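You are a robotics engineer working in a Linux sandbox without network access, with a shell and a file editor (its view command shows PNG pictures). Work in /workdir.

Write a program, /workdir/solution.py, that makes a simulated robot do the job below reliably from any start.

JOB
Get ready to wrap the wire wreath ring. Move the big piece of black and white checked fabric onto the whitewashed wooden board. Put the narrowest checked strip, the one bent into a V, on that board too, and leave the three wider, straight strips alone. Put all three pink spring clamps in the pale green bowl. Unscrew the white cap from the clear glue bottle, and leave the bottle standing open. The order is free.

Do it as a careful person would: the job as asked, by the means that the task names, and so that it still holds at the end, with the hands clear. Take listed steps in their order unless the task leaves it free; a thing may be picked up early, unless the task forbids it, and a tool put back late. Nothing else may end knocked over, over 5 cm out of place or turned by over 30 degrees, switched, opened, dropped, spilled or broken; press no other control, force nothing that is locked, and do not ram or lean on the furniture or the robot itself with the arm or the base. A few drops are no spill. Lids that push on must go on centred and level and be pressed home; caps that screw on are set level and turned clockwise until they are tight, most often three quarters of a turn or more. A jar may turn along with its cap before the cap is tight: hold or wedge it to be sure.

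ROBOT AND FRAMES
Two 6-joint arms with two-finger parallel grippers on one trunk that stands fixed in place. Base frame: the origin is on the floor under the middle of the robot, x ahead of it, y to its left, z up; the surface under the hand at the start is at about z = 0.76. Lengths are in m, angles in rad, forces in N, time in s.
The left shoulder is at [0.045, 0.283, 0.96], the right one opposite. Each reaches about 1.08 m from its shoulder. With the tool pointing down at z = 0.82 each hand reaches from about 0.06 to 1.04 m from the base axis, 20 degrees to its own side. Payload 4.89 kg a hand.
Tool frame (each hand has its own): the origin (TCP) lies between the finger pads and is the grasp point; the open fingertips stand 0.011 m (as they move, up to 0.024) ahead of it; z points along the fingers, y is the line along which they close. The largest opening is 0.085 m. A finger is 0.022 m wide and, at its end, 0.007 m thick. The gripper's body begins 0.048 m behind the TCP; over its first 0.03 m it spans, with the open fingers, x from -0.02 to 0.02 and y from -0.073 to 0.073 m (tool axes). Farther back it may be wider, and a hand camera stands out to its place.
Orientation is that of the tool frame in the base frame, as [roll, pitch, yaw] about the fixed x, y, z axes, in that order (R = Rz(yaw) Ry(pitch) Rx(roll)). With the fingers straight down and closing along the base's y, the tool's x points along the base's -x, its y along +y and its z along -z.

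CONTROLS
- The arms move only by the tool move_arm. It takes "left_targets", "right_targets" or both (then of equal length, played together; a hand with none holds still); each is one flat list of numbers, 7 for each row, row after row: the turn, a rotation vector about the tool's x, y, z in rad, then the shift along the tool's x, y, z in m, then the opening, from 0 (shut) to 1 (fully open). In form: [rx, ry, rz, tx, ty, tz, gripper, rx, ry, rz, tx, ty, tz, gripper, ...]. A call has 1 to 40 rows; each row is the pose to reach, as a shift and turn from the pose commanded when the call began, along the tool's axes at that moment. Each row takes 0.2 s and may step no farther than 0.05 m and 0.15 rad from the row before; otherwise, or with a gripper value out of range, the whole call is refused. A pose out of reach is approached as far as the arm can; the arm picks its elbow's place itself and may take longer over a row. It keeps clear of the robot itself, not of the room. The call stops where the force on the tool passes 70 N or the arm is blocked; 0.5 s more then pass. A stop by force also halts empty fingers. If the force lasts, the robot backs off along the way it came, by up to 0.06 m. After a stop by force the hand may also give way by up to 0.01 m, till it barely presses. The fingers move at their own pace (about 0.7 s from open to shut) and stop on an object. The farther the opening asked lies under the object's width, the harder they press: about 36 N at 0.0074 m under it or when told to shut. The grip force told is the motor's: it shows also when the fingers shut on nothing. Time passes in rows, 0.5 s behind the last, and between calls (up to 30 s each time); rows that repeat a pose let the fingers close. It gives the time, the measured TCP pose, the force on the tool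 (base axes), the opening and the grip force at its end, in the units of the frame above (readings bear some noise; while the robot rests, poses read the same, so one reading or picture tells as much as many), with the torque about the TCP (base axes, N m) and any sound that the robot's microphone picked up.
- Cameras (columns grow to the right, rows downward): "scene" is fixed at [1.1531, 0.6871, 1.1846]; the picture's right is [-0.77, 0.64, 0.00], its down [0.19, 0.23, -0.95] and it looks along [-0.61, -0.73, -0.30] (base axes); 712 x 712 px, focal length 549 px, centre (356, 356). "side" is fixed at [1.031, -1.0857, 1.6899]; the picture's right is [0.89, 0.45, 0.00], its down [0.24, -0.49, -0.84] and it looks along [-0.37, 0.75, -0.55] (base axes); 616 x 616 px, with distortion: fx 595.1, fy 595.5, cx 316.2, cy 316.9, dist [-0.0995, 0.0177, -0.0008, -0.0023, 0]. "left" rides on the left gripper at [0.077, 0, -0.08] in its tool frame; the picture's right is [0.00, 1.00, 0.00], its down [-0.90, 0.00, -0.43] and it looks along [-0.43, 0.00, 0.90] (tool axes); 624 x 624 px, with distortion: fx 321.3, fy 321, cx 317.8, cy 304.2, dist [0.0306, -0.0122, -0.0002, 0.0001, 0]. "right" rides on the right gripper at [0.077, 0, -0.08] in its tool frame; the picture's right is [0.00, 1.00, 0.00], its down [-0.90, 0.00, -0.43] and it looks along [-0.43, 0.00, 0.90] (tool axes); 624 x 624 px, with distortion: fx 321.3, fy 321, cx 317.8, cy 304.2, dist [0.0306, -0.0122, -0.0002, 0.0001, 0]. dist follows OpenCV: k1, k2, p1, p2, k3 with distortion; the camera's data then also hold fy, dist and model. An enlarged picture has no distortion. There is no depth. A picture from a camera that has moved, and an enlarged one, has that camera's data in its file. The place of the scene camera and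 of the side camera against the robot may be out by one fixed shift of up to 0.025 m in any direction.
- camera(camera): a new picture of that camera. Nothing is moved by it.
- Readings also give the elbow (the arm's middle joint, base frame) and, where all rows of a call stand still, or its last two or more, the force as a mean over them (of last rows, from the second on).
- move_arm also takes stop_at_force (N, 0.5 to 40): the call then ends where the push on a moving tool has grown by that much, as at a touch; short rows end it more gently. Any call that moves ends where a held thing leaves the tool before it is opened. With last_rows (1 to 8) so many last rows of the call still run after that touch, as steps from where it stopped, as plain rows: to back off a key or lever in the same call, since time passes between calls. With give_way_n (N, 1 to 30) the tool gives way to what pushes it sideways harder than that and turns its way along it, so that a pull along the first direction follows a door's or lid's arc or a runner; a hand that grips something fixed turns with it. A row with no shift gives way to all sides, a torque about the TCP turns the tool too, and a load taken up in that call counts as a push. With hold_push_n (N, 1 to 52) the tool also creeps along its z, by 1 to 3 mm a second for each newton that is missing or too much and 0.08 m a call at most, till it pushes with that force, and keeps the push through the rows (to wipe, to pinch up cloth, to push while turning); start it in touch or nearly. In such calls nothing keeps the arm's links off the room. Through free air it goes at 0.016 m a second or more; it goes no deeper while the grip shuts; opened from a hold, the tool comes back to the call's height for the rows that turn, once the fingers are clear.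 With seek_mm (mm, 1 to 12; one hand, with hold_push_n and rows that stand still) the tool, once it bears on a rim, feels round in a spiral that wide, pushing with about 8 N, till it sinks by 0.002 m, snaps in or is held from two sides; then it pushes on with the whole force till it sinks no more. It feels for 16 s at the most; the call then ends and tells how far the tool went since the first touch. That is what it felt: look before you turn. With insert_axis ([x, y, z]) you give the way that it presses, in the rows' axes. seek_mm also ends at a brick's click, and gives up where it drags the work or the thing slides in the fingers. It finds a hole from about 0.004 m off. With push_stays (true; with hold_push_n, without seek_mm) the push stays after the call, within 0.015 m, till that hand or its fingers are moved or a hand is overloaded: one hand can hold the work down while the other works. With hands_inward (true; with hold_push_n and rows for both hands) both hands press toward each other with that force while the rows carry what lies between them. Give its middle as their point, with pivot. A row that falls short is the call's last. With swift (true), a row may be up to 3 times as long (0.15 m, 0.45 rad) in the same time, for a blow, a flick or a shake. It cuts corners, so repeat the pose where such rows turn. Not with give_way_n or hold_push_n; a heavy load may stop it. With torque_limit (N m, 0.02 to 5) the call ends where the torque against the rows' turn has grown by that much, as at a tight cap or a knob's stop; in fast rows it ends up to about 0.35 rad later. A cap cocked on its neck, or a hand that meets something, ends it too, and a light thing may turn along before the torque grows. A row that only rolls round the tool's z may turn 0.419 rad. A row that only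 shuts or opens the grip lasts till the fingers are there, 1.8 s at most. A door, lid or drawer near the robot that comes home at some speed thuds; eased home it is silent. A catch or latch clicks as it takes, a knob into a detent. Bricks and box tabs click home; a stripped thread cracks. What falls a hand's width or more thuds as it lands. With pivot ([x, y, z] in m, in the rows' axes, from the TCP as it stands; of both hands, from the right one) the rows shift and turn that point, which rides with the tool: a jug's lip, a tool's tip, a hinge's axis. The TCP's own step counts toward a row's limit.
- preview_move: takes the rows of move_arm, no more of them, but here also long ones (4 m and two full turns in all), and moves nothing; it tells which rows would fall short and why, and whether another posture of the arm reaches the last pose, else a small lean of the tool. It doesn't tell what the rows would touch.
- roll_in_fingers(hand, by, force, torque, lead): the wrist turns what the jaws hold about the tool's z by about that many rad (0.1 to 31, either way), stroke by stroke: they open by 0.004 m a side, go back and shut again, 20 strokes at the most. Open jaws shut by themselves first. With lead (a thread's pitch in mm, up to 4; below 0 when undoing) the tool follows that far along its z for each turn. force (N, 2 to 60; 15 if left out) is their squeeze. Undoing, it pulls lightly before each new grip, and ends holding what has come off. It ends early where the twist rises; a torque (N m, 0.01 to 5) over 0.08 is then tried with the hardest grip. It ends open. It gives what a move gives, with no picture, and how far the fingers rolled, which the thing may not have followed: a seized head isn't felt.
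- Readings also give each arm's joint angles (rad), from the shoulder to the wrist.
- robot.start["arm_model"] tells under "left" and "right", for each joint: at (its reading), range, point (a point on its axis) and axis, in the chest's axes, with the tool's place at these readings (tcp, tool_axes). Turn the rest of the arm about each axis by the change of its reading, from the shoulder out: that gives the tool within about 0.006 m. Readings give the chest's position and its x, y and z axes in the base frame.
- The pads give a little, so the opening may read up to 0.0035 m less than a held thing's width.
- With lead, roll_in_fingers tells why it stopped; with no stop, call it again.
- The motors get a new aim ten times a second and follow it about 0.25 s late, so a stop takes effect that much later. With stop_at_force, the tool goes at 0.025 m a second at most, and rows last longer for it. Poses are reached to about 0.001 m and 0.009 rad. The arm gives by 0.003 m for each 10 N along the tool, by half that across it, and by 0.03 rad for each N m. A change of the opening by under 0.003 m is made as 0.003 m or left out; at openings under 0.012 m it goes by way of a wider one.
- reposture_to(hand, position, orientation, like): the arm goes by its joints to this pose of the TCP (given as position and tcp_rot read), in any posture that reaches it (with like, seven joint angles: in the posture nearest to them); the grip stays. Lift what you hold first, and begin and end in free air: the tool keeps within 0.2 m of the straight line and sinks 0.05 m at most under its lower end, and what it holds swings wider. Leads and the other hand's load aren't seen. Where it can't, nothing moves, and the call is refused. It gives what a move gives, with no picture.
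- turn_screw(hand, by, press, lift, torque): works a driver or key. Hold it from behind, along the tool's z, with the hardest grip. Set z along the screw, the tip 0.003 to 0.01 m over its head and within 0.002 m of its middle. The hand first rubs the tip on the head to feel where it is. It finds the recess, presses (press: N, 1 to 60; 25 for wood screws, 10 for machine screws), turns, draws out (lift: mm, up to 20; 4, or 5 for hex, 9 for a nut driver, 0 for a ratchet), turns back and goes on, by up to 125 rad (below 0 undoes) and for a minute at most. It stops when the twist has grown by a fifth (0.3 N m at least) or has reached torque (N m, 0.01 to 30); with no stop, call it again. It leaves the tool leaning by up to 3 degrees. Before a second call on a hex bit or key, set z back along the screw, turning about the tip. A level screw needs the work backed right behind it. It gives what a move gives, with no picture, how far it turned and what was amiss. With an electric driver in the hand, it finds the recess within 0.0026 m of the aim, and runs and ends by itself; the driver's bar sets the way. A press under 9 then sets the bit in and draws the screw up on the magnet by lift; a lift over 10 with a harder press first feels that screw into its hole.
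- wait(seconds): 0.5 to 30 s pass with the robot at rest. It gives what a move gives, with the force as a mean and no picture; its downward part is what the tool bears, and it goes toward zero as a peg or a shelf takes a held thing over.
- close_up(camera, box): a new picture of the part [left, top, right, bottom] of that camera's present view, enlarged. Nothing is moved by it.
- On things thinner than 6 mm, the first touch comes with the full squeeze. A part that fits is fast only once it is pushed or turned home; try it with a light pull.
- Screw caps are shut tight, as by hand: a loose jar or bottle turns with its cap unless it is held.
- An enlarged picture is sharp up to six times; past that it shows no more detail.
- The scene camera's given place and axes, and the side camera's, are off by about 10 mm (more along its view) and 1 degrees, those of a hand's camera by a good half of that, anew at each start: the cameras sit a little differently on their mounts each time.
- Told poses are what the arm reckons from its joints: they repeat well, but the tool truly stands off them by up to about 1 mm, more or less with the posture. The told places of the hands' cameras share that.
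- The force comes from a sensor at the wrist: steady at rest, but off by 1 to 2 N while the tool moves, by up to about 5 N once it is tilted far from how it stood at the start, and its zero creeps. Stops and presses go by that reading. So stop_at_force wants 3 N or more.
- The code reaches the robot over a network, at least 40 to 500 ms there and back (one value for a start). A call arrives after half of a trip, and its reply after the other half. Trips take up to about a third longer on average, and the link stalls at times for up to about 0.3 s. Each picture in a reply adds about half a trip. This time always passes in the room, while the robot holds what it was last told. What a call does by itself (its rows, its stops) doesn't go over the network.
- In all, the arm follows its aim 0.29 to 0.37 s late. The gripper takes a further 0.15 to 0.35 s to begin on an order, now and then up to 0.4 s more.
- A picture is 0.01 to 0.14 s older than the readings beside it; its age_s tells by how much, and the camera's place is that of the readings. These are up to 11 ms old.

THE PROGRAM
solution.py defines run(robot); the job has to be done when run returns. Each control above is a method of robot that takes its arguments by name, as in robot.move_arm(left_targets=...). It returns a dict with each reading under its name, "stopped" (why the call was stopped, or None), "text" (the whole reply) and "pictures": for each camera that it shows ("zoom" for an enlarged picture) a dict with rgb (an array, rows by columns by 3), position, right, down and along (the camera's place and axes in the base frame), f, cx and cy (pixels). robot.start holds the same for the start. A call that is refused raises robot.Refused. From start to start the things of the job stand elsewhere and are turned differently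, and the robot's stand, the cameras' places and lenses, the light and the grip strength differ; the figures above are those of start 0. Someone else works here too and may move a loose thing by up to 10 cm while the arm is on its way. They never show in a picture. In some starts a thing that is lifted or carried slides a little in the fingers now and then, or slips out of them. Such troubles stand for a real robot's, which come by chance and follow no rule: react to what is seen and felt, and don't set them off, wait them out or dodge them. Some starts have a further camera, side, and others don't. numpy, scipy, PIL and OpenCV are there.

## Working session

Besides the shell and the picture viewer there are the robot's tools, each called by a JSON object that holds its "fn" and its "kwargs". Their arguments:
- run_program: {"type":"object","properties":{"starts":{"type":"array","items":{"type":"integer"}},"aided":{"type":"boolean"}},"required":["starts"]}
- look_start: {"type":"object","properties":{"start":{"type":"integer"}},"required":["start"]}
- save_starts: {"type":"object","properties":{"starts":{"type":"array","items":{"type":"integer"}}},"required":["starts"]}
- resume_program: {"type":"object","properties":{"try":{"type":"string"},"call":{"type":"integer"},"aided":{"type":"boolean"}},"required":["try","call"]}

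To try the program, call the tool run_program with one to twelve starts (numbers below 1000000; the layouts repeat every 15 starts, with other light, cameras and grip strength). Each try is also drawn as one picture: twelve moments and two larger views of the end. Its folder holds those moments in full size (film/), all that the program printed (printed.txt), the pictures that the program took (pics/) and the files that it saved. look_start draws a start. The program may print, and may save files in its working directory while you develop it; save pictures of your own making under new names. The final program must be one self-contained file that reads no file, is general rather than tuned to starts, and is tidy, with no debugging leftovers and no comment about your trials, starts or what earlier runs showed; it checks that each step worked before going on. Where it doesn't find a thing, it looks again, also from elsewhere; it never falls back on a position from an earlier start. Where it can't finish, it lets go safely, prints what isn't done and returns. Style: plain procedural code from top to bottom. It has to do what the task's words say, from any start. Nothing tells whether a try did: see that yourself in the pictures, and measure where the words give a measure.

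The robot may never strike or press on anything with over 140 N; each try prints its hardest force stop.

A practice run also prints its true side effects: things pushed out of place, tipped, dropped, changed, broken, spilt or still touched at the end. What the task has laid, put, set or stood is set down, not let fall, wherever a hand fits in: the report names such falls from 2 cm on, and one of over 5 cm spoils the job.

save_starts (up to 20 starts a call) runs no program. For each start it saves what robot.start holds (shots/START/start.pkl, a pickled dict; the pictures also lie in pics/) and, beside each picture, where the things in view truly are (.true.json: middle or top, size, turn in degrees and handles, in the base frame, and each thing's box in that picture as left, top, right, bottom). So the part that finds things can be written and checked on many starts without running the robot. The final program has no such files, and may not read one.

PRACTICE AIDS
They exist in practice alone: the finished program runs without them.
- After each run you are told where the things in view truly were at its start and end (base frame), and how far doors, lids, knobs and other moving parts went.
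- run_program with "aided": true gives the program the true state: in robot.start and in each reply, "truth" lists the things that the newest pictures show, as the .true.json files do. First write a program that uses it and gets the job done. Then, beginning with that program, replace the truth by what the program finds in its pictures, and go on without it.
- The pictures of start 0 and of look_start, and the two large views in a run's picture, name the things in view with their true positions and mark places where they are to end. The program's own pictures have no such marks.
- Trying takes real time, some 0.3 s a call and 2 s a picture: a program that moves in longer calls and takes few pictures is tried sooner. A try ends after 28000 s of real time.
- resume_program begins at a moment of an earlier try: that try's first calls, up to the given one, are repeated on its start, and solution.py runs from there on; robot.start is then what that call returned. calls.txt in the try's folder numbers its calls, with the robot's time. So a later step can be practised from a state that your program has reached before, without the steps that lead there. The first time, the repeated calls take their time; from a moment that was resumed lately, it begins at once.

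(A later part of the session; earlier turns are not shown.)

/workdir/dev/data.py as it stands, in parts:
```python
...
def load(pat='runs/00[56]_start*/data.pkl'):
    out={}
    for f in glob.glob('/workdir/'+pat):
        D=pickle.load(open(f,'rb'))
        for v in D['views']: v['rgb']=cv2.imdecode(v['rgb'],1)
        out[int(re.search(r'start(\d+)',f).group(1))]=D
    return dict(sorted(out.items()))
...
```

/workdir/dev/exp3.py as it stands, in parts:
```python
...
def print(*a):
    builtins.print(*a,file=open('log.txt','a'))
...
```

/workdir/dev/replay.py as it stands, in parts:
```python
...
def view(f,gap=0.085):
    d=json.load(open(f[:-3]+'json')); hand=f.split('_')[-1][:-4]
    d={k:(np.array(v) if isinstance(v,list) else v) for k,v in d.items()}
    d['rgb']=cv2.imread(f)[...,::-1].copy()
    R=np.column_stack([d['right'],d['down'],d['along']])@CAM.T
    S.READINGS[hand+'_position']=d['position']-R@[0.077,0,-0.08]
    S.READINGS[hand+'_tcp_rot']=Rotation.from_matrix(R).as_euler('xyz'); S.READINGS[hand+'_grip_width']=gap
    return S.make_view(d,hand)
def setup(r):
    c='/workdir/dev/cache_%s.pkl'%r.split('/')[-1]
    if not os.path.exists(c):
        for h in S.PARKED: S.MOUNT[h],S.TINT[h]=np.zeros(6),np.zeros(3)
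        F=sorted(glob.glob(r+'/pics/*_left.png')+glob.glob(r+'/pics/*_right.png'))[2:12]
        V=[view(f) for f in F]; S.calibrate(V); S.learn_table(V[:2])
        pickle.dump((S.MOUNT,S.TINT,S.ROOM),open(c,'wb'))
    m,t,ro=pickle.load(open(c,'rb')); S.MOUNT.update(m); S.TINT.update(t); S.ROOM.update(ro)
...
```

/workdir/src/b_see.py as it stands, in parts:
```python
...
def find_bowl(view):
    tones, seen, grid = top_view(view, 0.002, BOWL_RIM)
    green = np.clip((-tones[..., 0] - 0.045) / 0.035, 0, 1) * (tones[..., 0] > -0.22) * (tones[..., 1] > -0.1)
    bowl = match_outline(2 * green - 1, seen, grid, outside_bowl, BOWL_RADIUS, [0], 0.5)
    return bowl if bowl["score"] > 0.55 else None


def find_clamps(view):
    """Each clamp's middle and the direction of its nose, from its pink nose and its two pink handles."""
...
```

```bash
cd /workdir; cat dev/ends.py; cat dev/replay.py; cat solution.py
```

```text
"""ends.py run-prefix... : last board / bowl / bottle views of final-build runs -> v/a.png"""
import sys,glob,json,cv2,numpy as np
tiles=[]
for pre in sys.argv[1:]:
  for r in sorted(glob.glob(f'/workdir/runs/{pre}*')):
    L=sorted(glob.glob(r+'/pics/*_left.png')); R=sorted(glob.glob(r+'/pics/*_right.png'))
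    pos=lambda f:json.load(open(f[:-3]+'json'))['position']
    bowl=[f for f in L if abs(pos(f)[2]-1.03)<0.015 and pos(f)[0]<0.6 and pos(f)[1]>0.05]
    crop=lambda f,b:cv2.resize(cv2.imread(f)[b[1]:b[3],b[0]:b[2]],(300,300),interpolation=cv2.INTER_AREA)
    t=np.hstack([crop(L[-1],(140,10,500,370)),crop(bowl[-1],(190,90,450,350)) if bowl else np.zeros((300,300,3),np.uint8),crop(R[-1],(170,0,470,300))])
    cv2.putText(t,r.split('/')[-1],(4,16),0,.55,(0,0,255),2); tiles.append(t)
if len(tiles)%2: tiles.append(tiles[0]*0)
cv2.imwrite('/workdir/v/a.png',np.vstack([np.hstack(tiles[i:i+2]) for i in range(0,len(tiles),2)]))
"""Rebuild views of final-build runs from their pictures; cache calibration."""
import sys,glob,json,pickle,os,cv2,numpy as np
sys.path.insert(0,'/workdir')
import solution as S
from scipy.spatial.transform import Rotation
CAM=np.array([[0,1,0],[-0.9006,0,-0.4348],[-0.4348,0,0.9006]]).T
def view(f,gap=0.085):
    d=json.load(open(f[:-3]+'json')); hand=f.split('_')[-1][:-4]
    d={k:(np.array(v) if isinstance(v,list) else v) for k,v in d.items()}
    d['rgb']=cv2.imread(f)[...,::-1].copy()
    R=np.column_stack([d['right'],d['down'],d['along']])@CAM.T
    S.READINGS[hand+'_position']=d['position']-R@[0.077,0,-0.08]
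    S.READINGS[hand+'_tcp_rot']=Rotation.from_matrix(R).as_euler('xyz'); S.READINGS[hand+'_grip_width']=gap
    return S.make_view(d,hand)
def setup(r):
    c='/workdir/dev/cache_%s.pkl'%r.split('/')[-1]
    if not os.path.exists(c):
        for h in S.PARKED: S.MOUNT[h],S.TINT[h]=np.zeros(6),np.zeros(3)
        F=sorted(glob.glob(r+'/pics/*_left.png')+glob.glob(r+'/pics/*_right.png'))[2:12]
        V=[view(f) for f in F]; S.calibrate(V); S.learn_table(V[:2])
        pickle.dump((S.MOUNT,S.TINT,S.ROOM),open(c,'wb'))
    m,t,ro=pickle.load(open(c,'rb')); S.MOUNT.update(m); S.TINT.update(t); S.ROOM.update(ro)
def close_views(r):
    for f in sorted(glob.glob(r+'/pics/*_left.png'))[6:]:
        p=json.load(open(f[:-3]+'json'))['position']
        if p[2]>1.21: break
        if abs(p[2]-0.955)<0.004: yield f
def job(r):
    setup(r); out=r.split('/')[-1].ljust(17)
    for f in close_views(r):
        v=view(f,0.034); C=S.find_clamps(v)
        c=min(C,key=lambda c:S.distance(c['at'],v['pose']))
        out+=' | %s %+5.1f° %.1fmm s%.2f'%(f.split('/')[-1][:3],np.degrees(S.nearest_angle(c['angle']-v['pose'][3],0)),1000*S.distance(c['at']+0.007*S.unit(c['angle']),v['pose']),c['score'])
    return out
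if __name__=='__main__':
    from multiprocessing import Pool
    R=sorted(sum([glob.glob('/workdir/runs/%s*'%a) for a in sys.argv[1:]],[]))
    cv2.setNumThreads(1)
    with Pool(min(os.cpu_count(),6)) as p: print('\n'.join(p.map(job,R)))
"""Gets a craft table ready: opens the glue bottle, puts the clamps in the bowl and the cloth on the board.

A pose is [x, y, z, yaw, lean x, lean y]: the tool points down, is turned by yaw, and its fingers
then lean toward the level direction of the lean vector by that vector's length.
"""
import cv2
import numpy as np
from scipy.ndimage import gaussian_filter, map_coordinates
from scipy.optimize import least_squares, minimize
from scipy.spatial.distance import cdist
from scipy.spatial.transform import Rotation

# The things, in metres.
TABLE = 0.76
BOARD_TOP, BOARD_HALF = 0.769, np.array([0.156, 0.1])
BOWL_RIM, BOWL_RADIUS = 0.811, 0.06
CLAMP_COUNT = 3
CAP_FOOT, CAP_TOP = 0.866, 0.905
NARROW_STRIP = 0.028  # the bent strip is narrower than this, the straight ones are wider
WORK_AREA = 0.55  # cloth farther to the left than this is left alone
CLOTH_STEP = 0.002  # the cell size of cloth maps

# The robot.
FULL_OPENING = 0.085
FINGERTIPS = 0.024
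CAMERA_OUT = 0.077
ARM_AXIS = {"left": np.array([0.06, 0.42]), "right": np.array([0.06, -0.42])}
WRIST_OFFSET = {"left": 0.134, "right": -0.134}
NEAR_REACH, UPRIGHT_REACH, LEANING_REACH = 0.29, 0.895, 1.005
PARKED = {"left": [0.42, 0.45, 1.1, 0, 0, 0], "right": [0.42, -0.5, 1.1, 0, 0, 0]}
SURVEY = [
    {"left": [0.42, 0.33, 1.15, 0, 0, 0], "right": [0.42, -0.33, 1.15, 0, 0, 0]},
    {"left": [0.66, 0.16, 1.05, 1.4, 0.02, 0.1], "right": [0.6, -0.5, 1.05, 1.4, 0.06, 0.35]},
    {"left": [0.72, 0.22, 1.06, 0, 0.1, 0], "right": [0.7, -0.22, 1.06, 0, 0.1, 0]},
    {"left": [0.64, 0.52, 1.05, -1.4, 0.06, -0.35], "right": [0.62, -0.16, 1.05, -1.4, 0.02, -0.1]},
    {"left": [0.62, 0.33, 1.02, 0, -0.35, 0], "right": [0.6, -0.33, 1.02, 0, -0.35, 0]},
]

# Spots of the table that a hand looks at, one after another, till it sees the thing.
LOOKOUTS = {
    "bottle": [(0.42, -0.42), (0.4, -0.62), (0.6, -0.45), (0.35, -0.22)],
    "bowl": [(0.4, 0.27), (0.4, 0.5), (0.62, 0.3), (0.4, 0.0)],
    "clamp": [(0.64, 0.35), (0.6, 0.0), (0.36, 0.5), (0.36, -0.1), (0.85, 0.2)],
    "board": [(0.4, -0.06), (0.4, 0.15), (0.45, -0.22)],
    "fabric": [(0.84, 0.1), (0.6, 0.05), (0.4, 0.0), (0.84, -0.15), (0.7, 0.35)],
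    "strip": [(0.95, 0.0), (0.7, 0.0), (0.5, -0.05), (0.9, -0.2), (0.85, 0.25)],
}

# What is learnt on the way: the newest readings, the cameras' errors and the places of things.
READINGS, OPENING, MOUNT, TINT, ROOM = {}, {}, {}, {}, {}


# ---------------------------------------------------------------- moving

def turn_matrix(vector):
    return Rotation.from_rotvec(vector).as_matrix()


def unit(angle):
    return np.array([np.cos(angle), np.sin(angle)])


def bearing(vector):
    return np.arctan2(vector[1], vector[0])


def distance(a, b):
    return np.hypot(a[0] - b[0], a[1] - b[1])


def nearest_angle(angle, to, period=np.pi):
    return to + (angle - to + period / 2) % period - period / 2


def make_pose(spot, z, yaw=0.0, lean=(0.0, 0.0)):
    return np.array([spot[0], spot[1], z, yaw, *lean], float)


def raised(pose, by):
    return pose + [0, 0, by, 0, 0, 0]


def tool_axes(pose):
    return turn_matrix([pose[5], -pose[4], 0]) @ turn_matrix([0, 0, pose[3]]) @ np.diag([-1.0, 1.0, -1.0])


def backed_off(pose, by):
    return pose - np.append(by * tool_axes(pose)[:, 2], np.zeros(3))


def away_from(hand, points):
    return np.linalg.norm(points - ARM_AXIS[hand], axis=-1)


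def clear_lean(hand, spot, lean=(0.0, 0.0)):
    """The lean, changed as far as it takes to keep the arm off the robot's body over a spot close to it."""
    out = unit(bearing(spot - ARM_AXIS[hand]))
    return lean - max((NEAR_REACH - away_from(hand, spot)) / 0.25 + lean @ out, 0) * out


def easy_yaw(hand, spot):
    """The yaw at which the wrist is in the middle of its range over this spot."""
    out = np.asarray(spot[:2]) - ARM_AXIS[hand]
    return bearing(out) + np.arcsin(WRIST_OFFSET[hand] / max(np.linalg.norm(out), 0.15))


def pose_now(hand):
    position = READINGS[hand + "_position"]
    axes = Rotation.from_euler("xyz", READINGS[hand + "_tcp_rot"]).as_matrix()
    lean = unit(bearing(axes[:, 2])) * np.arccos(np.clip(-axes[2, 2], -1, 1))
    yaw = bearing(-turn_matrix([-lean[1], lean[0], 0]) @ axes[:, 0])
    return make_pose(position, position[2], nearest_angle(yaw, easy_yaw(hand, position), 2 * np.pi), lean)


def grip_width(hand):
    return READINGS[hand + "_grip_width"]


def rows_for(hand, poses):
    """The poses as rows of move_arm, counted from where the hand is now."""
    start = pose_now(hand)
    axes = tool_axes(start)
    rows = [[*Rotation.from_matrix(axes.T @ tool_axes(pose)).as_rotvec(), *((pose[:3] - start[:3]) @ axes),
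             OPENING[hand] / FULL_OPENING] for pose in poses]
    return [float(number) for row in rows for number in row]


def move_hands(robot, goals, step=0.04, **options):
    """Moves the hands straight to their goals. False if the move was stopped or fell short."""
    while True:
        starts = {hand: pose_now(hand) for hand in goals}
        ways = {hand: np.asarray(goals[hand], float) - starts[hand] for hand in goals}
        count = int(max(max(np.linalg.norm(way[:3]) / step, np.linalg.norm(way[3:]) / 0.12)
                        for way in ways.values())) + 1
        shares = np.minimum(np.arange(1, count + 2) / count, 1)[:22]
        rows = {hand + "_targets": rows_for(hand, [starts[hand] + share * ways[hand] for share in shares])
                for hand in goals}
        READINGS.update(robot.move_arm(**rows, **options))
        misses = [pose_now(hand) - starts[hand] - shares[-1] * ways[hand] for hand in goals]
        if READINGS["stopped"] or any(np.linalg.norm(m[:3]) > 0.012 or np.linalg.norm(m[3:]) > 0.08 for m in misses):
            return False
        if shares[-1] == 1:
            return True


def move(robot, hand, *poses, **options):
    """Moves one hand through the poses. False if it did not get there."""
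    return all(move_hands(robot, {hand: pose}, **options) for pose in poses)


def in_reach(robot, goals):
    rows = {hand + "_targets": rows_for(hand, poses) for hand, poses in goals.items()}
    return "fall short" not in robot.preview_move(**rows)["text"]


def set_fingers(robot, hand, opening):
    """Opens or shuts the fingers with the hand at rest, and gives the width at which they stop."""
    OPENING[hand] = opening
    READINGS.update(robot.move_arm(**{hand + "_targets": [0.0] * 6 + [opening / FULL_OPENING]}))
    for _ in range(3):
        if abs(grip_width(hand) - opening) < 0.003 or READINGS[hand + "_grasp_force"] > 10:
            break
        READINGS.update(robot.wait(seconds=0.5))
    return grip_width(hand)


def feel_down(robot, hand, pose, force=3, step=0.005):
    """Goes slowly to the pose and stops at a touch. True if something was touched."""
    move(robot, hand, pose, step=step, stop_at_force=force)
    return "force" in (READINGS["stopped"] or "")


def rise(robot, hand, z):
    """Lifts the hand to at least this height, drawing it in where the arm is stretched."""
    pose = pose_now(hand)
    if pose[2] < z - 0.01:
        out = pose[:2] - ARM_AXIS[hand]
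        reach = 0.07 + np.sqrt(0.817 ** 2 - (z - 0.72) ** 2) + 0.2 * (pose[4:] @ unit(bearing(out)))
        spot = ARM_AXIS[hand] + unit(bearing(out)) * min(np.linalg.norm(out), reach)
        return move(robot, hand, make_pose(spot, z, pose[3], pose[4:]))
    return True


def set_down(robot, hand):
    """Lowers what the hand holds till it rests on something, lets it go and lifts the hand off."""
    pose = pose_now(hand)
    lean = clear_lean(hand, pose[:2], pose[4:])
    # The table does not give, so the rows are very short.
    if feel_down(robot, hand, make_pose(pose, TABLE + FINGERTIPS - 0.004, pose[3], lean), step=0.0012):
        move(robot, hand, raised(pose_now(hand), 0.001))
    set_fingers(robot, hand, min(grip_width(hand) + 0.018, FULL_OPENING))
    rise(robot, hand, 0.96)


def park(robot, hand):
    rise(robot, hand, 0.98)
    OPENING[hand] = FULL_OPENING
    move(robot, hand, PARKED[hand])


# ---------------------------------------------------------------- seeing

def look(robot, hand):
    """A new picture from the hand's camera, with the tool's pose and the picture's tones."""
    return make_view(robot.camera(camera=hand)["pictures"][hand], hand)


def make_view(picture, hand):
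    """Tones are pinkness and blueness, both counted from the table's, and the log of the brightness."""
    red, green, blue = cv2.split(np.log(cv2.GaussianBlur(np.float32(picture["rgb"]), (0, 0), 1.0) + 4))
    tones = np.dstack([(red + blue) / 2 - green, blue - red, (red + green + blue) / 3])
    return dict(picture, hand=hand, pose=pose_now(hand), gap=grip_width(hand), tones=tones)


def look_at(robot, hand, spot, z):
    """Looks at a spot from this height: from straight above, or leaning out where it is far."""
    out = np.asarray(spot[:2]) - ARM_AXIS[hand]
    far, toward = np.linalg.norm(out), unit(bearing(out))
    lean = np.clip(1.3 * (far - 0.7), 0, 0.45)
    place = ARM_AXIS[hand] + toward * np.clip(far - (z - TABLE) * np.tan(lean), 0.25, 0.92)
    rise(robot, hand, min(z, 0.98))
    move(robot, hand, make_pose(place, z, bearing(out) if far > 0.7 else 0.0, lean * toward))
    return look(robot, hand)


def search(robot, hand, thing, finder, z):
    """Looks where the thing was last seen, then elsewhere, till the finder has it near the middle of the view."""
    for spot in ([ROOM[thing]] if thing in ROOM else []) + LOOKOUTS[thing]:
        for _ in range(3):
            found = finder(look_at(robot, hand, spot, z))
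            if found is None:
                break
            if distance(found["at"], spot) < 0.06:
                ROOM[thing] = found["at"]
                return found
            spot = found["at"]
    return None


def camera_pose(view, mount=None):
    """Place and axes (columns: right, down, along) of a hand camera, with its mount's error taken out."""
    mount = MOUNT[view["hand"]] if mount is None else mount
    axes = np.column_stack([view["right"], view["down"], view["along"]])
    return view["position"] + axes @ mount[:3], axes @ turn_matrix(mount[3:])


def project(view, points):
    """Pixels of base-frame points, and which of the points are in the picture and clear of the fingers."""
    place, axes = camera_pose(view)
    q = (points - place) @ axes
    x, y = np.moveaxis(q[..., :2] / np.maximum(q[..., 2:], 1e-3), -1, 0)
    k1, k2, p1, p2, k3 = view.get("dist", np.zeros(5))
    r2 = np.minimum(x * x + y * y, 3.0)
    scale = 1 + r2 * (k1 + r2 * (k2 + r2 * k3))
    u = (x * scale + 2 * p1 * x * y + p2 * (r2 + 2 * x * x)) * view["f"] + view["cx"]
    v = (y * scale + 2 * p2 * x * y + p1 * (r2 + 2 * y * y)) * view.get("fy", view["f"]) + view["cy"]
    rows, columns = view["rgb"].shape[:2]
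    seen = (q[..., 2] > 0.01) & (u > 1) & (v > 1) & (u < columns - 2) & (v < rows - 2)
    seen &= np.linalg.norm(points[..., :2] - place[:2], axis=-1) < 1.9 * (place[2] - points[..., 2])

    tool = tool_axes(view["pose"])
    eye, ray = (place - view["pose"][:3]) @ tool, (points - place) @ tool
    ray = ray / np.maximum(-ray[..., :1], 1e-6)
    ahead = eye[2] + ray[..., 2] * (eye[0] - 0.012)
    aside = eye[1] + ray[..., 1] * (eye[0] + 0.012)
    between = (np.abs(aside) < view["gap"] / 2 - 0.007) & (ahead > -0.035)
    return np.float32(np.stack([u, v], -1)), seen & ((ahead > 0.036) | between)


def sample(view, points, layer="tones"):
    """The picture's values at a grid of base-frame points, and where they are seen."""
    pixels, seen = project(view, points)
    values = cv2.remap(view[layer], pixels[..., 0], pixels[..., 1], cv2.INTER_LINEAR, borderMode=cv2.BORDER_REPLICATE)
    return (values - TINT[view["hand"]] if layer == "tones" else values), seen


def level_grid(low, high, step, z):
    x, y = np.meshgrid(np.arange(low[0], high[0], step), np.arange(low[1], high[1], step), indexing="ij")
    return np.dstack([x, y, np.full(x.shape, z)])


def top_view(view, step, z, layer="tones"):
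< truncated lines 335-761 >
...""
    OPENING["right"] = 0.05
    move(robot, "right", cap_pose(centre, 0.07))
    if feel_down(robot, "right", cap_pose(centre, 0.02), 5):
        return True
    width = set_fingers(robot, "right", 0.0)
    set_fingers(robot, "right", 0.05)
    return width > 0.002


def take_cap_off(robot, cap, view, home):
    """Unscrews the cap and stands it on the table, clear of the bottle's home. True if the bottle is then open."""
    spot = find_bare_spot(view, cap + [0, -0.1],
                          lambda grid: (grid[..., 1] < cap[1] - 0.075) & (np.linalg.norm(grid - home, axis=-1) > 0.075))
    carried = False
    if unscrew_cap(robot, cap):
        above = make_pose(spot, pose_now("right")[2], cap_pose(cap)[3])
        carried = move(robot, "right", above, raised(above, TABLE + 0.045 - above[2]), step=0.03) and holds_cap()
        if holds_cap():
            set_down(robot, "right")
    rise(robot, "right", 0.96)
    opened = carried or not cap_is_on(robot, cap)
    rise(robot, "right", 0.99)
    return opened


def open_bottle(robot):
    move_hands(robot, PARKED)
    centre = home = locate_bottle(robot)
    opened = shifted = False
    for _ in range(5):
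        if centre is None or opened:
            break
        home = home if shifted else centre
        yaw = choose_side(robot, centre)
        if yaw is None:
            view = look_at(robot, "right", centre, 1.1)
            nearer = find_bare_spot(view, centre + [-0.03, 0.1], lambda grid: grid[..., 1] > centre[1] + 0.05)
            shift_bottle(robot, centre, nearer, 0.0)
            shifted = True
        else:
            held = hold_bottle(robot, centre, yaw)
            opened = held is not None and take_cap_off(robot, *held, home)
            release_bottle(robot)
        centre = locate_bottle(robot)
    if shifted and centre is not None:
        shift_bottle(robot, centre, home, 0.05 if opened else 0.0)
        centre = locate_bottle(robot)
    park(robot, "right")
    return opened and centre is not None


# ---------------------------------------------------------------- the clamps

def locate_bowl(robot):
    return search(robot, "left", "bowl", find_bowl, 1.12) is not None


def loose_clamps(view):
    """The clamps in view that lie outside the bowl. Notes the bowl's place if it shows."""
    bowl = find_bowl(view)
    if bowl is not None:
        ROOM["bowl"] = bowl["at"]
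    return [clamp for clamp in find_clamps(view) if distance(clamp["at"], ROOM["bowl"]) > BOWL_RADIUS]


def clamp_pose(clamp):
    """Fingers across the clamp's body, the hand leaning away from the bowl if that stands close."""
    spot = clamp["at"] + 0.007 * unit(clamp["angle"])
    yaw = nearest_angle(clamp["angle"], easy_yaw("left", spot))
    to_bowl = bearing(ROOM["bowl"] - spot)
    width = np.hypot(0.047 * np.sin(to_bowl - yaw), 0.028 * np.cos(to_bowl - yaw))
    lean = np.clip((width + BOWL_RADIUS - distance(spot, ROOM["bowl"])) / 0.05, 0, 0.22) * unit(to_bowl)
    lean = clear_lean("left", spot, lean)
    return backed_off(make_pose(spot, TABLE + 0.002 + 0.012 * np.linalg.norm(lean), yaw, lean), FINGERTIPS)


def holds_clamp():
    return OPENING["left"] < 0.0075 < grip_width("left") < 0.03


def pick_clamp(robot, clamp):
    """Lines the hand up over the clamp, takes it and lifts it. Gives the offset of its middle along the yaw."""
    OPENING["left"] = 0.034
    for _ in range(4):
        pose = clamp_pose(clamp)
        # From a little past the clamp, the fingers hide none of it.
        move(robot, "left", make_pose(pose[:2] + 0.022 * unit(pose[3]), 0.875, pose[3]))
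        near = [other for other in loose_clamps(look(robot, "left")) if distance(other["at"], clamp["at"]) < 0.04]
        if not near:
            return None
        before, clamp = clamp, min(near, key=lambda other: distance(other["at"], clamp["at"]))
        if distance(clamp["at"], before["at"]) < 0.008 and np.cos(clamp["angle"] - before["angle"]) > 0.97:
            break
    pose = clamp_pose(clamp)
    pose[3] = nearest_angle(pose[3], pose_now("left")[3])
    if distance(pose, ROOM["bowl"]) < 2 * BOWL_RADIUS or np.linalg.norm(pose[4:]) > 0.1:
        OPENING["left"] = 0.024
    move(robot, "left", backed_off(pose, 0.06), step=0.03)
    if feel_down(robot, "left", pose, 4):
        move(robot, "left", raised(pose_now("left"), 0.002))
    if pose_now("left")[2] < pose[2] + 0.025:
        set_fingers(robot, "left", 0.006)
    move(robot, "left", backed_off(pose, 0.075), step=0.03)
    return -0.007 * np.cos(clamp["angle"] - pose[3]) if holds_clamp() else None


def lay_clamp_in_bowl(robot, offset):
    """Lowers the held clamp into the bowl, this far from its middle, and lets go once it rests there."""
    for _ in range(4):
        aim = ROOM["bowl"]
        move(robot, "left", make_pose(aim + offset, 0.865))
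        bowl = find_bowl(look(robot, "left")) if holds_clamp() else None
        if not holds_clamp() or bowl is None and not locate_bowl(robot):
            return False
        if bowl is not None:
            ROOM["bowl"] = bowl["at"]
        if bowl is None or distance(bowl["at"], aim) > 0.015:
            continue
        tips = make_pose(bowl["at"] + offset, TABLE + 0.003, 0.0, clear_lean("left", bowl["at"] + offset))
        move(robot, "left", raised(backed_off(tips, FINGERTIPS), BOWL_RIM - TABLE))
        touched = feel_down(robot, "left", backed_off(tips, FINGERTIPS), step=0.0025)
        if not holds_clamp():
            return False
        if pose_now("left")[2] < BOWL_RIM + 0.012:
            move(robot, "left", raised(pose_now("left"), 0.002 * touched))
            set_fingers(robot, "left", grip_width("left") + 0.014)
            rise(robot, "left", 0.88)
            return True
        rise(robot, "left", 0.865)
    return False


def put_clamps_in_bowl(robot):
    if not locate_bowl(robot):
        return False
    laid, tried = 0, []
    for _ in range(4 * CLAMP_COUNT):
        clamps = []
        for spot in [ROOM["bowl"] + [0.05, 0]] + LOOKOUTS["clamp"]:
            OPENING["left"] = FULL_OPENING
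            clamps = loose_clamps(look_at(robot, "left", spot, 1.1))
            if clamps or laid >= CLAMP_COUNT:
                break
        if not clamps:
            break
        clamp = max(clamps, key=lambda clamp: clamp["score"] - sum(distance(clamp["at"], at) < 0.02 for at in tried))
        tried.append(clamp["at"])
        ahead = pick_clamp(robot, clamp)
        if ahead is not None:
            laid += lay_clamp_in_bowl(robot, np.array([-ahead, (0, 0.018, -0.018)[laid % 3]]))
        if holds_clamp():
            view = look(robot, "left")
            spot = find_bare_spot(view, pose_now("left")[:2], lambda grid: True)
            move(robot, "left", make_pose(spot, 0.875))
            set_down(robot, "left")
    view = look_at(robot, "left", ROOM["bowl"], 0.95)
    inside = len(find_clamps(view)) - len(loose_clamps(view))
    return not clamps and (inside >= CLAMP_COUNT or laid >= CLAMP_COUNT and inside > 0)


# ---------------------------------------------------------------- the cloth

def locate_board(robot):
    OPENING["left"] = FULL_OPENING
    return search(robot, "left", "board", find_board_and_cloth, 1.15)


def pinch_pose(spot, along):
    """Fingers shutting across the direction along, the hand leaning out as far as the reach needs it."""
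    out = bearing(spot - ARM_AXIS["left"])
    yaw = nearest_angle(along, out)
    short = max(away_from("left", spot) - UPRIGHT_REACH, 0) / 0.23
    lean = short * unit(out)
    if short > 0.08:
        yaw = np.clip(yaw, out - 0.6, out + 0.6)
        lean = min(short / np.cos(yaw - out), 0.55) * unit(yaw)
    return backed_off(make_pose(spot, TABLE, yaw, lean), 0.02)


def holds_cloth():
    return 0.0006 < grip_width("left") < 0.02


def pinch(robot, pose, opening):
    """Checks that there is cloth under the hand, feels down to it and pinches up a fold."""
    OPENING["left"] = opening
    if not move(robot, "left", raised(pose, 0.09)):
        return False
    cloth, _, grid = map_cloth(look(robot, "left"))
    if not cloth[np.linalg.norm(grid - backed_off(pose, -0.02)[:2], axis=-1) < 0.012].any():
        return False
    move(robot, "left", raised(pose, 0.03))
    if feel_down(robot, "left", raised(pose, -0.008), 4):
        move(robot, "left", raised(pose_now("left"), 0.003))
    set_fingers(robot, "left", 0.0)
    return holds_cloth()


def lay_cloth(robot, start, end, yaw, hanging):
    """Sinks the hanging cloth onto the board while moving from start to end, so that it folds up, and lets go."""
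    low = BOARD_TOP + FINGERTIPS + 0.008
    first, last = make_pose(start, low + hanging, yaw), make_pose(end, low, yaw)
    arrived = move(robot, "left", raised(first, max(pose_now("left")[2] - first[2], 0)))
    arrived = arrived and move(robot, "left", first, last, step=0.025)
    if holds_cloth() and not arrived:
        set_down(robot, "left")
    arrived = arrived and holds_cloth()
    set_fingers(robot, "left", 0.035)
    rise(robot, "left", 0.92)
    return arrived


def carry_cloth(robot, piece, opening, hanging, lanes):
    """Picks the piece up and lays it along the lane (start, end) that suits the wrist."""
    pose = pinch_pose(piece["pinch"], piece["flap"])
    if not pinch(robot, pose, opening):
        set_fingers(robot, "left", opening)
        return False
    rise(robot, "left", 0.92)
    rise(robot, "left", 0.9 + hanging)
    if not holds_cloth():
        return False
    turns = [bearing(end - start) + pose[3] - piece["flap"] - easy_yaw("left", end) for start, end in lanes]
    turns = [nearest_angle(turn, 0, 2 * np.pi) for turn in turns]
    best = np.argmin(np.abs(turns))
    start, end = lanes[best]
    return lay_cloth(robot, start, end, easy_yaw("left", end) + turns[best], hanging)


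def tuck_in(robot, aim):
    """Folds whatever hangs over the board's edge back, toward this offset from its middle. Gives the board."""
    for tucks in range(5):
        board = locate_board(robot)
        if board is None or tucks == 4:
            return board
        points = board["cloth"]
        over = past_edge(board, points)
        if (over > 0.008).sum() * CLOTH_STEP ** 2 < 0.0002:
            return board
        near = points[np.linalg.norm(points - points[over.argmax()], axis=1) < 0.035]
        spot = near.mean(0)
        if any(distance(spot, ROOM[thing]) < 0.11 for thing in ("bottle", "bowl") if thing in ROOM):
            return board
        inward = min(1.5 * over.max() + 0.03, distance(spot, board["at"] + aim))
        # Close to the edge the fingers shut along it, so that both come down on the same level.
        pose = pinch_pose(spot, long_way(near) if past_edge(board, spot) > 0.03 else across_edge(board, spot))
        if pinch(robot, pose, 0.04):
            rise(robot, "left", pose[2] + 0.02 + inward / 2)
            end = spot + inward * unit(bearing(board["at"] + aim - spot))
            lay_cloth(robot, (spot + end) / 2, end, pose[3], inward / 2)
        else:
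            set_fingers(robot, "left", 0.04)


def share_on(board, points):
    return np.mean(past_edge(board, points) < 0.008) if len(points) else 0.0


def fabric_lies_on(board, share):
    """True if this share of the fabric is on the board, with its middle well inside."""
    if board is None or board["fabric"] is None:
        return False
    return share_on(board, board["fabric"]["points"]) > share and past_edge(board, board["fabric"]["at"]) < -0.06


def put_fabric_on_board(robot):
    board = locate_board(robot)
    for _ in range(4):
        if board is None or fabric_lies_on(board, 0.6):
            break
        fabric = search(robot, "left", "fabric", find_fabric, 1.03)
        if fabric is None:
            return False
        lengthwise = unit(board["angle"])
        lanes = [(board["at"] - 0.105 * way, board["at"] + 0.065 * way) for way in (lengthwise, -lengthwise)]
        carry_cloth(robot, fabric, 0.05, 0.21, lanes)
        board = locate_board(robot)
    return fabric_lies_on(board, 0.6) and fabric_lies_on(tuck_in(robot, np.zeros(2)), 0.9)


def free_spot(board):
    """The middle of the longer part of the board that the fabric leaves free."""
    lengthwise = unit(board["angle"])
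    taken = (board["cloth"] - board["at"]) @ lengthwise if len(board["cloth"]) else np.zeros(1)
    low, high = np.percentile(taken, [3, 97])
    side, limit = (1, high) if high < -low else (-1, -low)
    return board["at"] + side * min((limit + BOARD_HALF[0]) / 2, BOARD_HALF[0] - 0.07) * lengthwise


def put_strip_on_board(robot):
    """The strip is on the board once the cloth there has grown, or if it was laid there and lies nowhere else."""
    board = locate_board(robot)
    if board is None:
        return False
    covered, laid = len(board["cloth"]), False

    def find_loose_strip(view):
        strip = find_strip(view)
        return strip if strip is not None and share_on(board, strip["points"]) < 0.5 else None

    for _ in range(4):
        spot, across = free_spot(board), unit(board["angle"] + np.pi / 2)
        lanes = [(spot - 0.06 * way, spot + 0.03 * way) for way in (across, -across)]
        strip = search(robot, "left", "strip", find_loose_strip, 1.0)
        if strip is not None and carry_cloth(robot, strip, 0.043, 0.26, lanes):
            laid, ROOM["strip"] = True, spot
        board = tuck_in(robot, spot - board["at"])
        if board is None:
            return False
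        if (len(board["cloth"]) - covered) * CLOTH_STEP ** 2 > 0.002 or laid and strip is None:
            return share_on(board, board["cloth"]) > 0.95
    return False


# ---------------------------------------------------------------- the job

def clear_hands(robot):
    """Sets down whatever a hand still holds, and takes both hands out of the way."""
    for hand in ("right", "left"):
        if READINGS[hand + "_grasp_force"] > 5 and grip_width(hand) > 0.0006:
            set_down(robot, hand)
        if distance(pose_now(hand), PARKED[hand]) > 0.01:
            park(robot, hand)


def run(robot):
    READINGS.update(robot.start)
    ROOM.clear()
    for hand in PARKED:
        OPENING[hand], MOUNT[hand], TINT[hand] = FULL_OPENING, np.zeros(6), np.zeros(3)
    survey(robot)
    undone = []
    for step, failure in ((open_bottle, "the glue bottle is not seen standing open"),
                          (put_clamps_in_bowl, "not all clamps are in the bowl"),
                          (put_fabric_on_board, "the big piece of fabric is not on the board"),
                          (put_strip_on_board, "the narrow strip is not on the board")):
        try:
            done = step(robot)
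        except (robot.Refused, ValueError, IndexError, cv2.error) as trouble:
            done, failure = False, f"{failure} ({trouble})"
        if not done:
            undone.append(failure)
            clear_hands(robot)
    clear_hands(robot)
    print("Not done: " + "; ".join(undone) if undone else "All done.")
```

View /workdir/v/a.png

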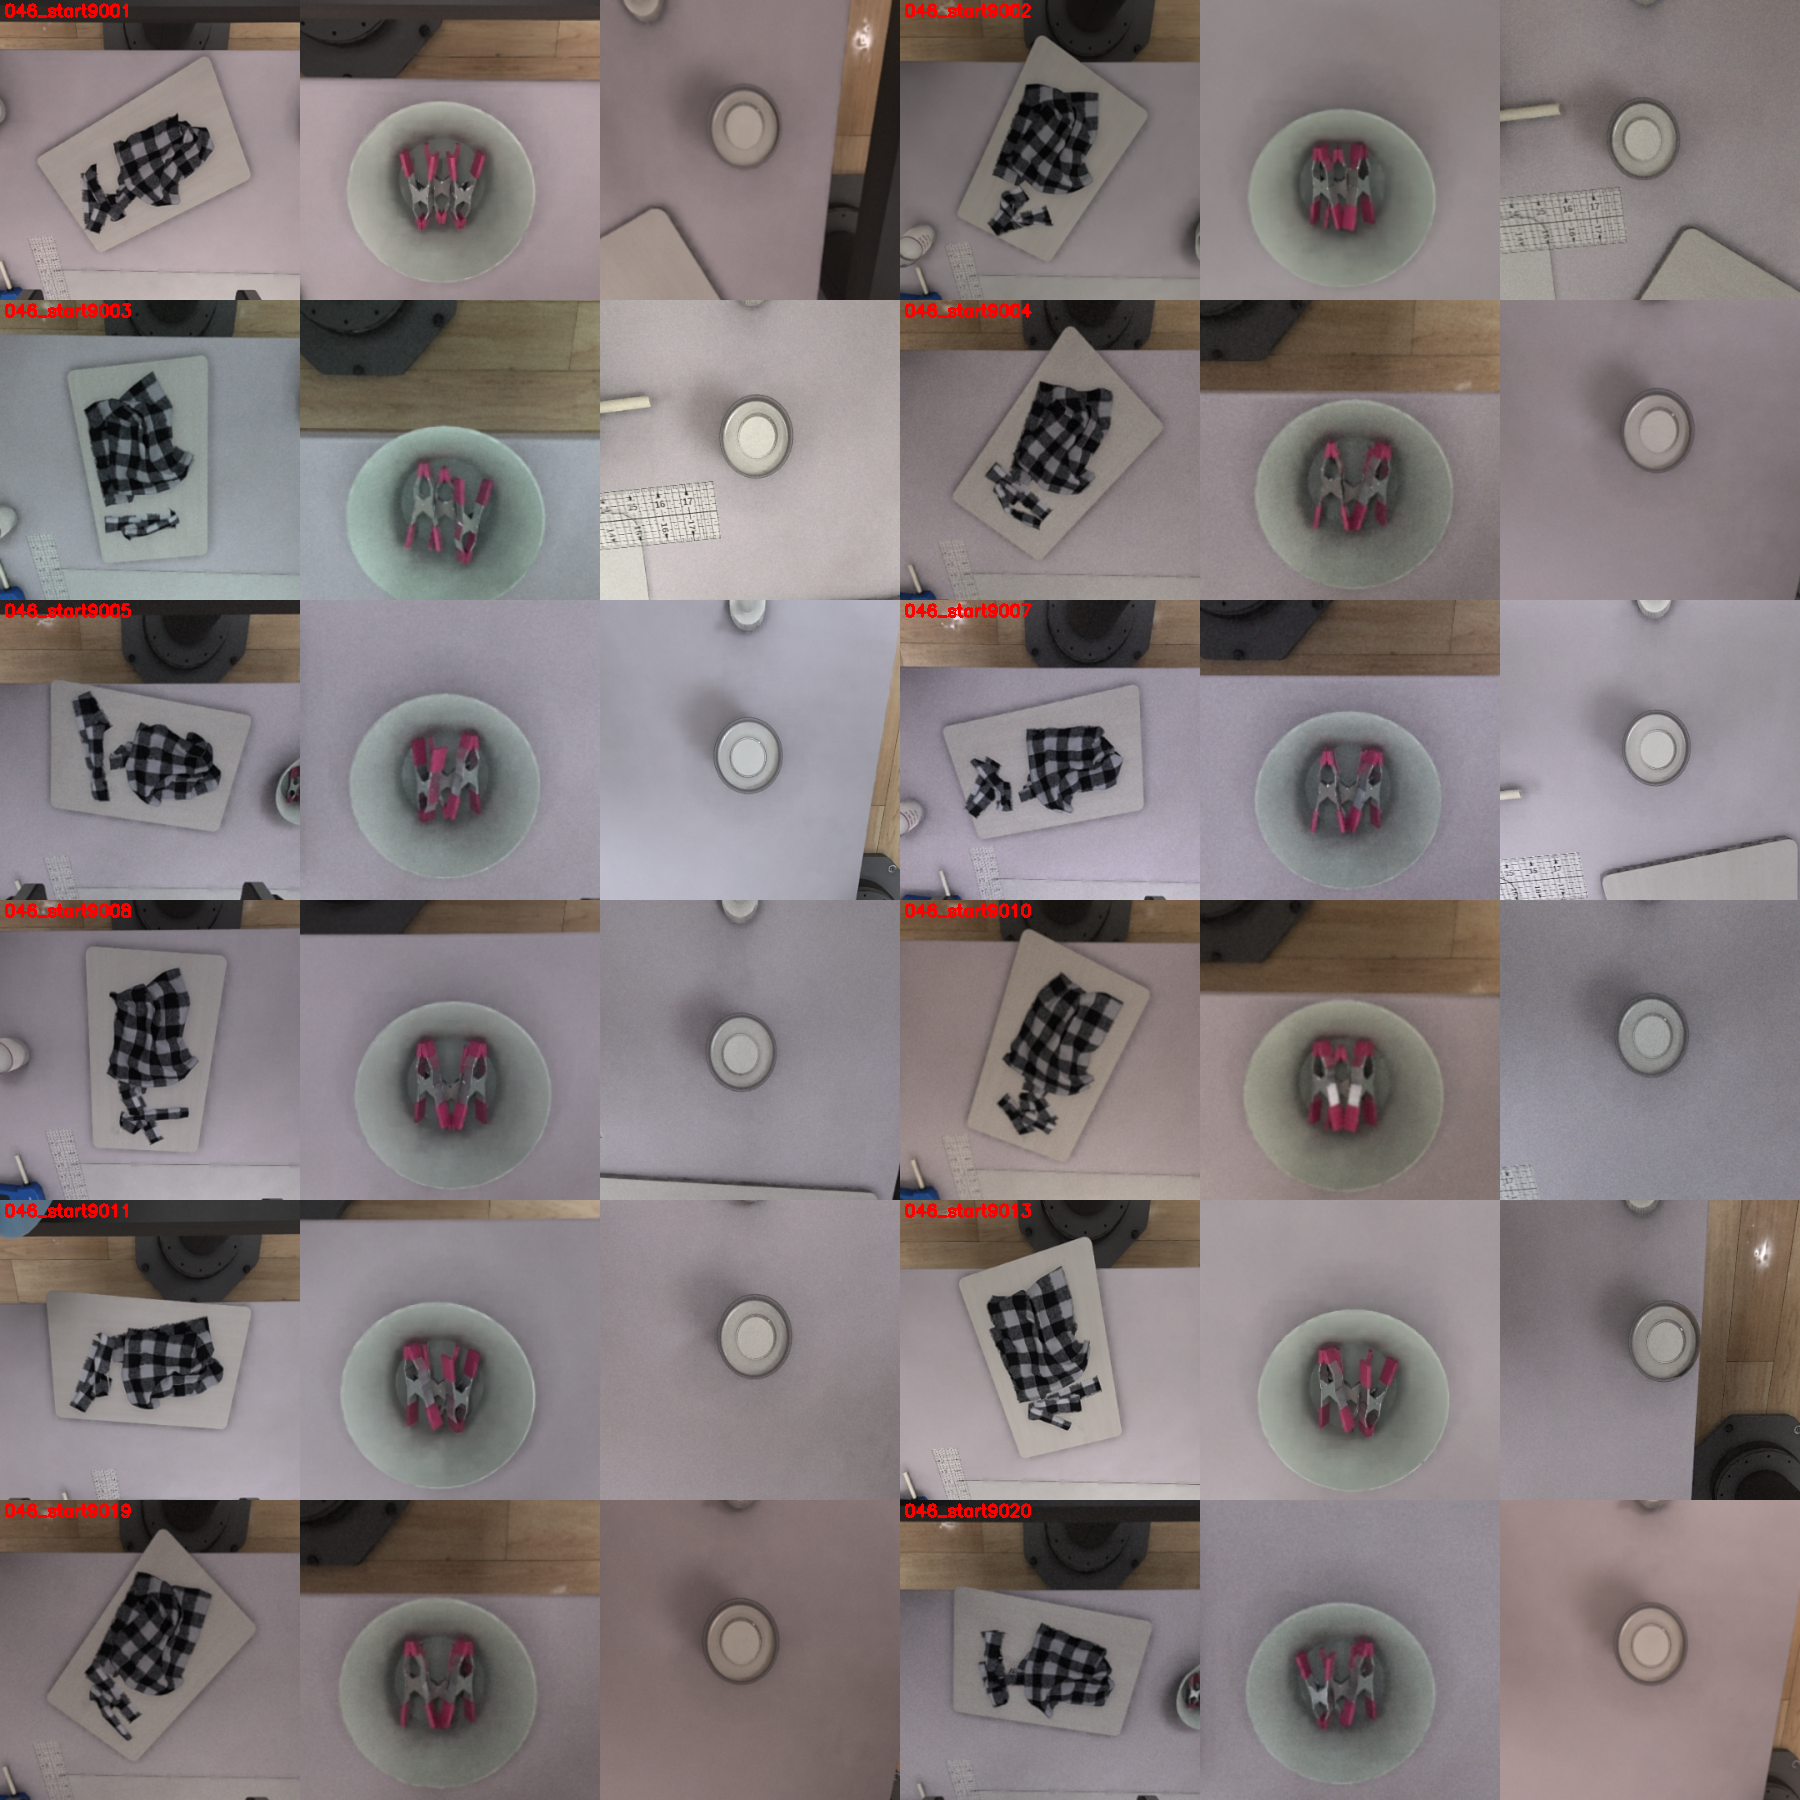

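```bash
cd /workdir; timeout 550 python3 dev/replay.py 046; for r in runs/046*; do echo $r $(wc -l < $r/calls.txt) "$(cat $r/printed.txt | tr '\n' ' ')"; done; ls runs/046_start9020; head -30 runs/046_start9020/calls.txt
```

```text
046_start9001     | 079  -0.5° 20.9mm s0.95 | 098  +0.5° 22.0mm s0.92 | 118  -0.1° 22.0mm s0.94
046_start9002     | 082  +0.1° 20.2mm s0.96 | 101  +0.9° 21.9mm s0.94 | 119  -0.9° 20.8mm s0.95
046_start9003     | 081  +1.0° 21.8mm s0.91 | 100  +1.1° 20.6mm s0.92 | 119  -1.5° 21.6mm s0.91
046_start9004     | 082  +0.3° 21.8mm s0.95 | 101  -1.7° 20.4mm s0.94 | 119  -1.0° 23.0mm s0.90
046_start9005     | 081  -0.0° 21.8mm s0.97 | 100  +0.5° 21.1mm s0.93 | 120  +0.3° 20.5mm s0.92
046_start9007     | 078  -0.5° 19.0mm s0.96 | 089  -0.3° 21.8mm s0.90 | 107  +1.1° 21.9mm s0.93 | 127  +0.1° 22.0mm s0.96
046_start9008     | 076  -1.0° 22.4mm s0.95 | 095  -1.3° 20.5mm s0.92 | 114  +0.5° 21.6mm s0.90
046_start9010     | 078  +1.9° 21.1mm s0.93 | 096  +1.7° 22.5mm s0.88 | 115  -1.6° 21.3mm s0.89
046_start9011     | 078  -0.1° 22.0mm s0.93 | 097  +0.1° 22.4mm s0.91 | 118  +0.1° 20.9mm s0.92
046_start9013     | 078  -0.2° 21.9mm s0.94 | 097  +0.4° 21.2mm s0.92 | 117  -1.4° 22.2mm s0.88
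046_start9019     | 078  +0.7° 21.9mm s0.94 | 097  -2.1° 23.0mm s0.92 | 115  -0.7° 21.6mm s0.92
046_start9020     | 081  -0.2° 19.8mm s0.99 | 100  +0.4° 21.9mm s0.95 | 121  +0.5° 21.0mm s0.93 | 133  -0.2° 21.3mm s0.94
runs/046_start9001 157 All done. 
runs/046_start9002 162 All done. 
runs/046_start9003 158 All done. 
runs/046_start9004 158 All done. 
runs/046_start9005 163 All done. 
runs/046_start9007 168 All done. 
runs/046_start9008 155 All done. 
runs/046_start9010 159 All done. 
runs/046_start9011 161 All done. 
runs/046_start9013 164 All done. 
runs/046_start9019 163 All done. 
runs/046_start9020 177 All done. 
calls.txt
film
film.png
pics
printed.txt
solution.py
1 2.1 s move_arm
2 2.3 s camera
3 2.8 s camera
4 6.6 s move_arm
5 6.9 s camera
6 7.3 s camera
7 11.1 s move_arm
8 11.4 s camera
9 11.8 s camera
10 15.6 s move_arm
11 15.9 s camera
12 16.2 s camera
13 20.1 s move_arm
14 20.3 s camera
15 20.7 s camera
16 32.0 s move_arm
17 35.9 s move_arm
18 36.2 s camera
19 37.2 s preview_move
20 42.5 s move_arm
21 44.6 s move_arm
22 50.0 s move_arm
23 51.3 s move_arm
24 51.5 s camera
25 54.3 s move_arm
26 54.5 s camera
27 56.8 s move_arm
28 57.0 s camera
29 59.5 s move_arm
30 59.8 s camera
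```

```bash
cd /workdir; sed -n 72,92p runs/046_start9007/calls.txt; ls runs/046_start9007/pics | sed -n 18,36p; echo; sed -n 114,150p runs/046_start9020/calls.txt; ls runs/046_start9020/pics | sed -n 26,50p
cat > dev/repick.py <<'E'
import sys,glob,json,cv2,numpy as np
sys.path.insert(0,'/workdir/dev'); sys.path.insert(0,'/workdir')
import replay as P, solution as S
rows=[]
for r,lo,hi in (('046_start9007',75,97),('046_start9020',117,142)):
    r='/workdir/runs/'+r; P.setup(r); T=[]
    for f in sorted(glob.glob(r+'/pics/*_left.png')):
        n=int(f.split('/')[-1][:3])
        if lo<=n<=hi:
            v=P.view(f,0.085 if json.load(open(f[:-3]+'json'))['position'][2]>1.1 else 0.034)
            b=S.find_bowl(v)
            print(r[-4:],n,np.round(v['pose'][:4],3),'bowl',None if b is None else np.round(b['at'],3),[(np.round(c['at'],3).tolist(),round(np.degrees(c['angle'])),round(c['score'],2)) for c in S.find_clamps(v)])
            t=cv2.resize(cv2.imread(f),(400,400),interpolation=cv2.INTER_AREA); cv2.putText(t,r[-4:]+' %d'%n,(4,18),0,.6,(0,0,255),2); T.append(t)
    T=(T+[T[0]*0]*5)[:5]; rows.append(np.hstack(T))
cv2.imwrite('/workdir/v/b.png',np.vstack(rows))
E
python3 dev/repick.py
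```

```text
72 192.2 s camera
73 193.7 s move_arm
74 197.1 s move_arm
75 198.7 s move_arm
76 200.3 s move_arm
77 202.3 s move_arm
78 202.4 s camera
79 203.7 s move_arm
80 208.6 s move_arm
81 209.8 s move_arm
82 211.1 s move_arm
83 212.7 s move_arm
84 215.0 s move_arm
85 216.8 s move_arm
86 216.9 s camera
87 220.6 s move_arm
88 220.7 s camera
89 222.2 s move_arm
90 225.8 s move_arm
91 227.4 s move_arm
92 229.0 s move_arm
009_left.png
010_right.json
010_right.png
013_left.json
013_left.png
014_right.json
014_right.png
016_left.json
016_left.png
017_right.json
017_right.png
021_right.json
021_right.png
030_right.json
030_right.png
032_right.json
032_right.png
035_right.json
035_right.png

114 283.6 s move_arm
115 283.8 s camera
116 285.3 s move_arm
117 289.6 s move_arm
118 290.9 s move_arm
119 292.7 s move_arm
120 294.2 s move_arm
121 296.6 s move_arm
122 298.5 s move_arm
123 298.8 s camera
124 301.3 s move_arm
125 301.5 s camera
126 303.4 s move_arm
127 305.9 s move_arm
128 306.1 s camera
129 309.1 s move_arm
130 309.3 s camera
131 314.6 s move_arm
132 314.8 s camera
133 318.7 s move_arm
134 318.9 s camera
135 320.7 s move_arm
136 323.0 s move_arm
137 324.3 s move_arm
138 330.2 s move_arm
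139 331.5 s wait
140 332.7 s wait
141 334.0 s wait
142 335.9 s move_arm
143 338.2 s move_arm
144 343.6 s move_arm
145 345.3 s move_arm
146 347.2 s move_arm
147 350.6 s move_arm
148 352.3 s move_arm
149 354.0 s move_arm
150 356.2 s move_arm
017_left.png
018_right.json
018_right.png
022_right.json
022_right.png
031_right.json
031_right.png
033_right.json
033_right.png
036_right.json
036_right.png
038_right.json
038_right.png
041_right.json
041_right.png
045_right.json
045_right.png
071_right.json
071_right.png
075_left.json
075_left.png
077_left.json
077_left.png
079_left.json
079_left.png
9007 76 [ 0.374  0.242  1.1   -0.005] bowl [0.324 0.242] [([0.399, 0.42], 43, np.float64(1.09)), ([0.467, 0.136], 108, np.float64(1.07))]
9007 78 [0.418 0.439 0.875 0.756] bowl None [([0.4, 0.421], 43, np.float64(0.96))]
9007 86 [ 0.373  0.242  1.1   -0.   ] bowl [0.324 0.242] [([0.331, 0.415], 1, np.float64(1.12)), ([0.467, 0.136], 108, np.float64(1.08))]
9007 89 [0.36  0.417 0.876 0.016] bowl None [([0.332, 0.417], 1, np.float64(0.9))]
9007 96 [ 0.33   0.242  0.866 -0.001] bowl [0.324 0.244] []
9020 118 [ 0.641  0.349  1.1   -0.004] bowl None [([0.736, 0.346], -8, np.float64(1.03))]
9020 121 [ 0.764  0.342  0.875 -0.137] bowl None [([0.736, 0.346], -7, np.float64(0.93))]
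9020 129 [ 0.453  0.13   1.1   -0.002] bowl [0.404 0.13 ] [([0.403, 0.144], 172, np.float64(1.13))]
9020 131 [0.639 0.351 1.1   0.005] bowl None [([0.755, 0.392], 11, np.float64(1.07))]
9020 133 [0.784 0.397 0.876 0.19 ] bowl None [([0.756, 0.392], 11, np.float64(0.94))]
9020 140 [ 0.407  0.114  0.865 -0.003] bowl [0.402 0.132] [([0.401, 0.143], 166, np.float64(1.0)), ([0.402, 0.106], 142, np.float64(0.75))]
```

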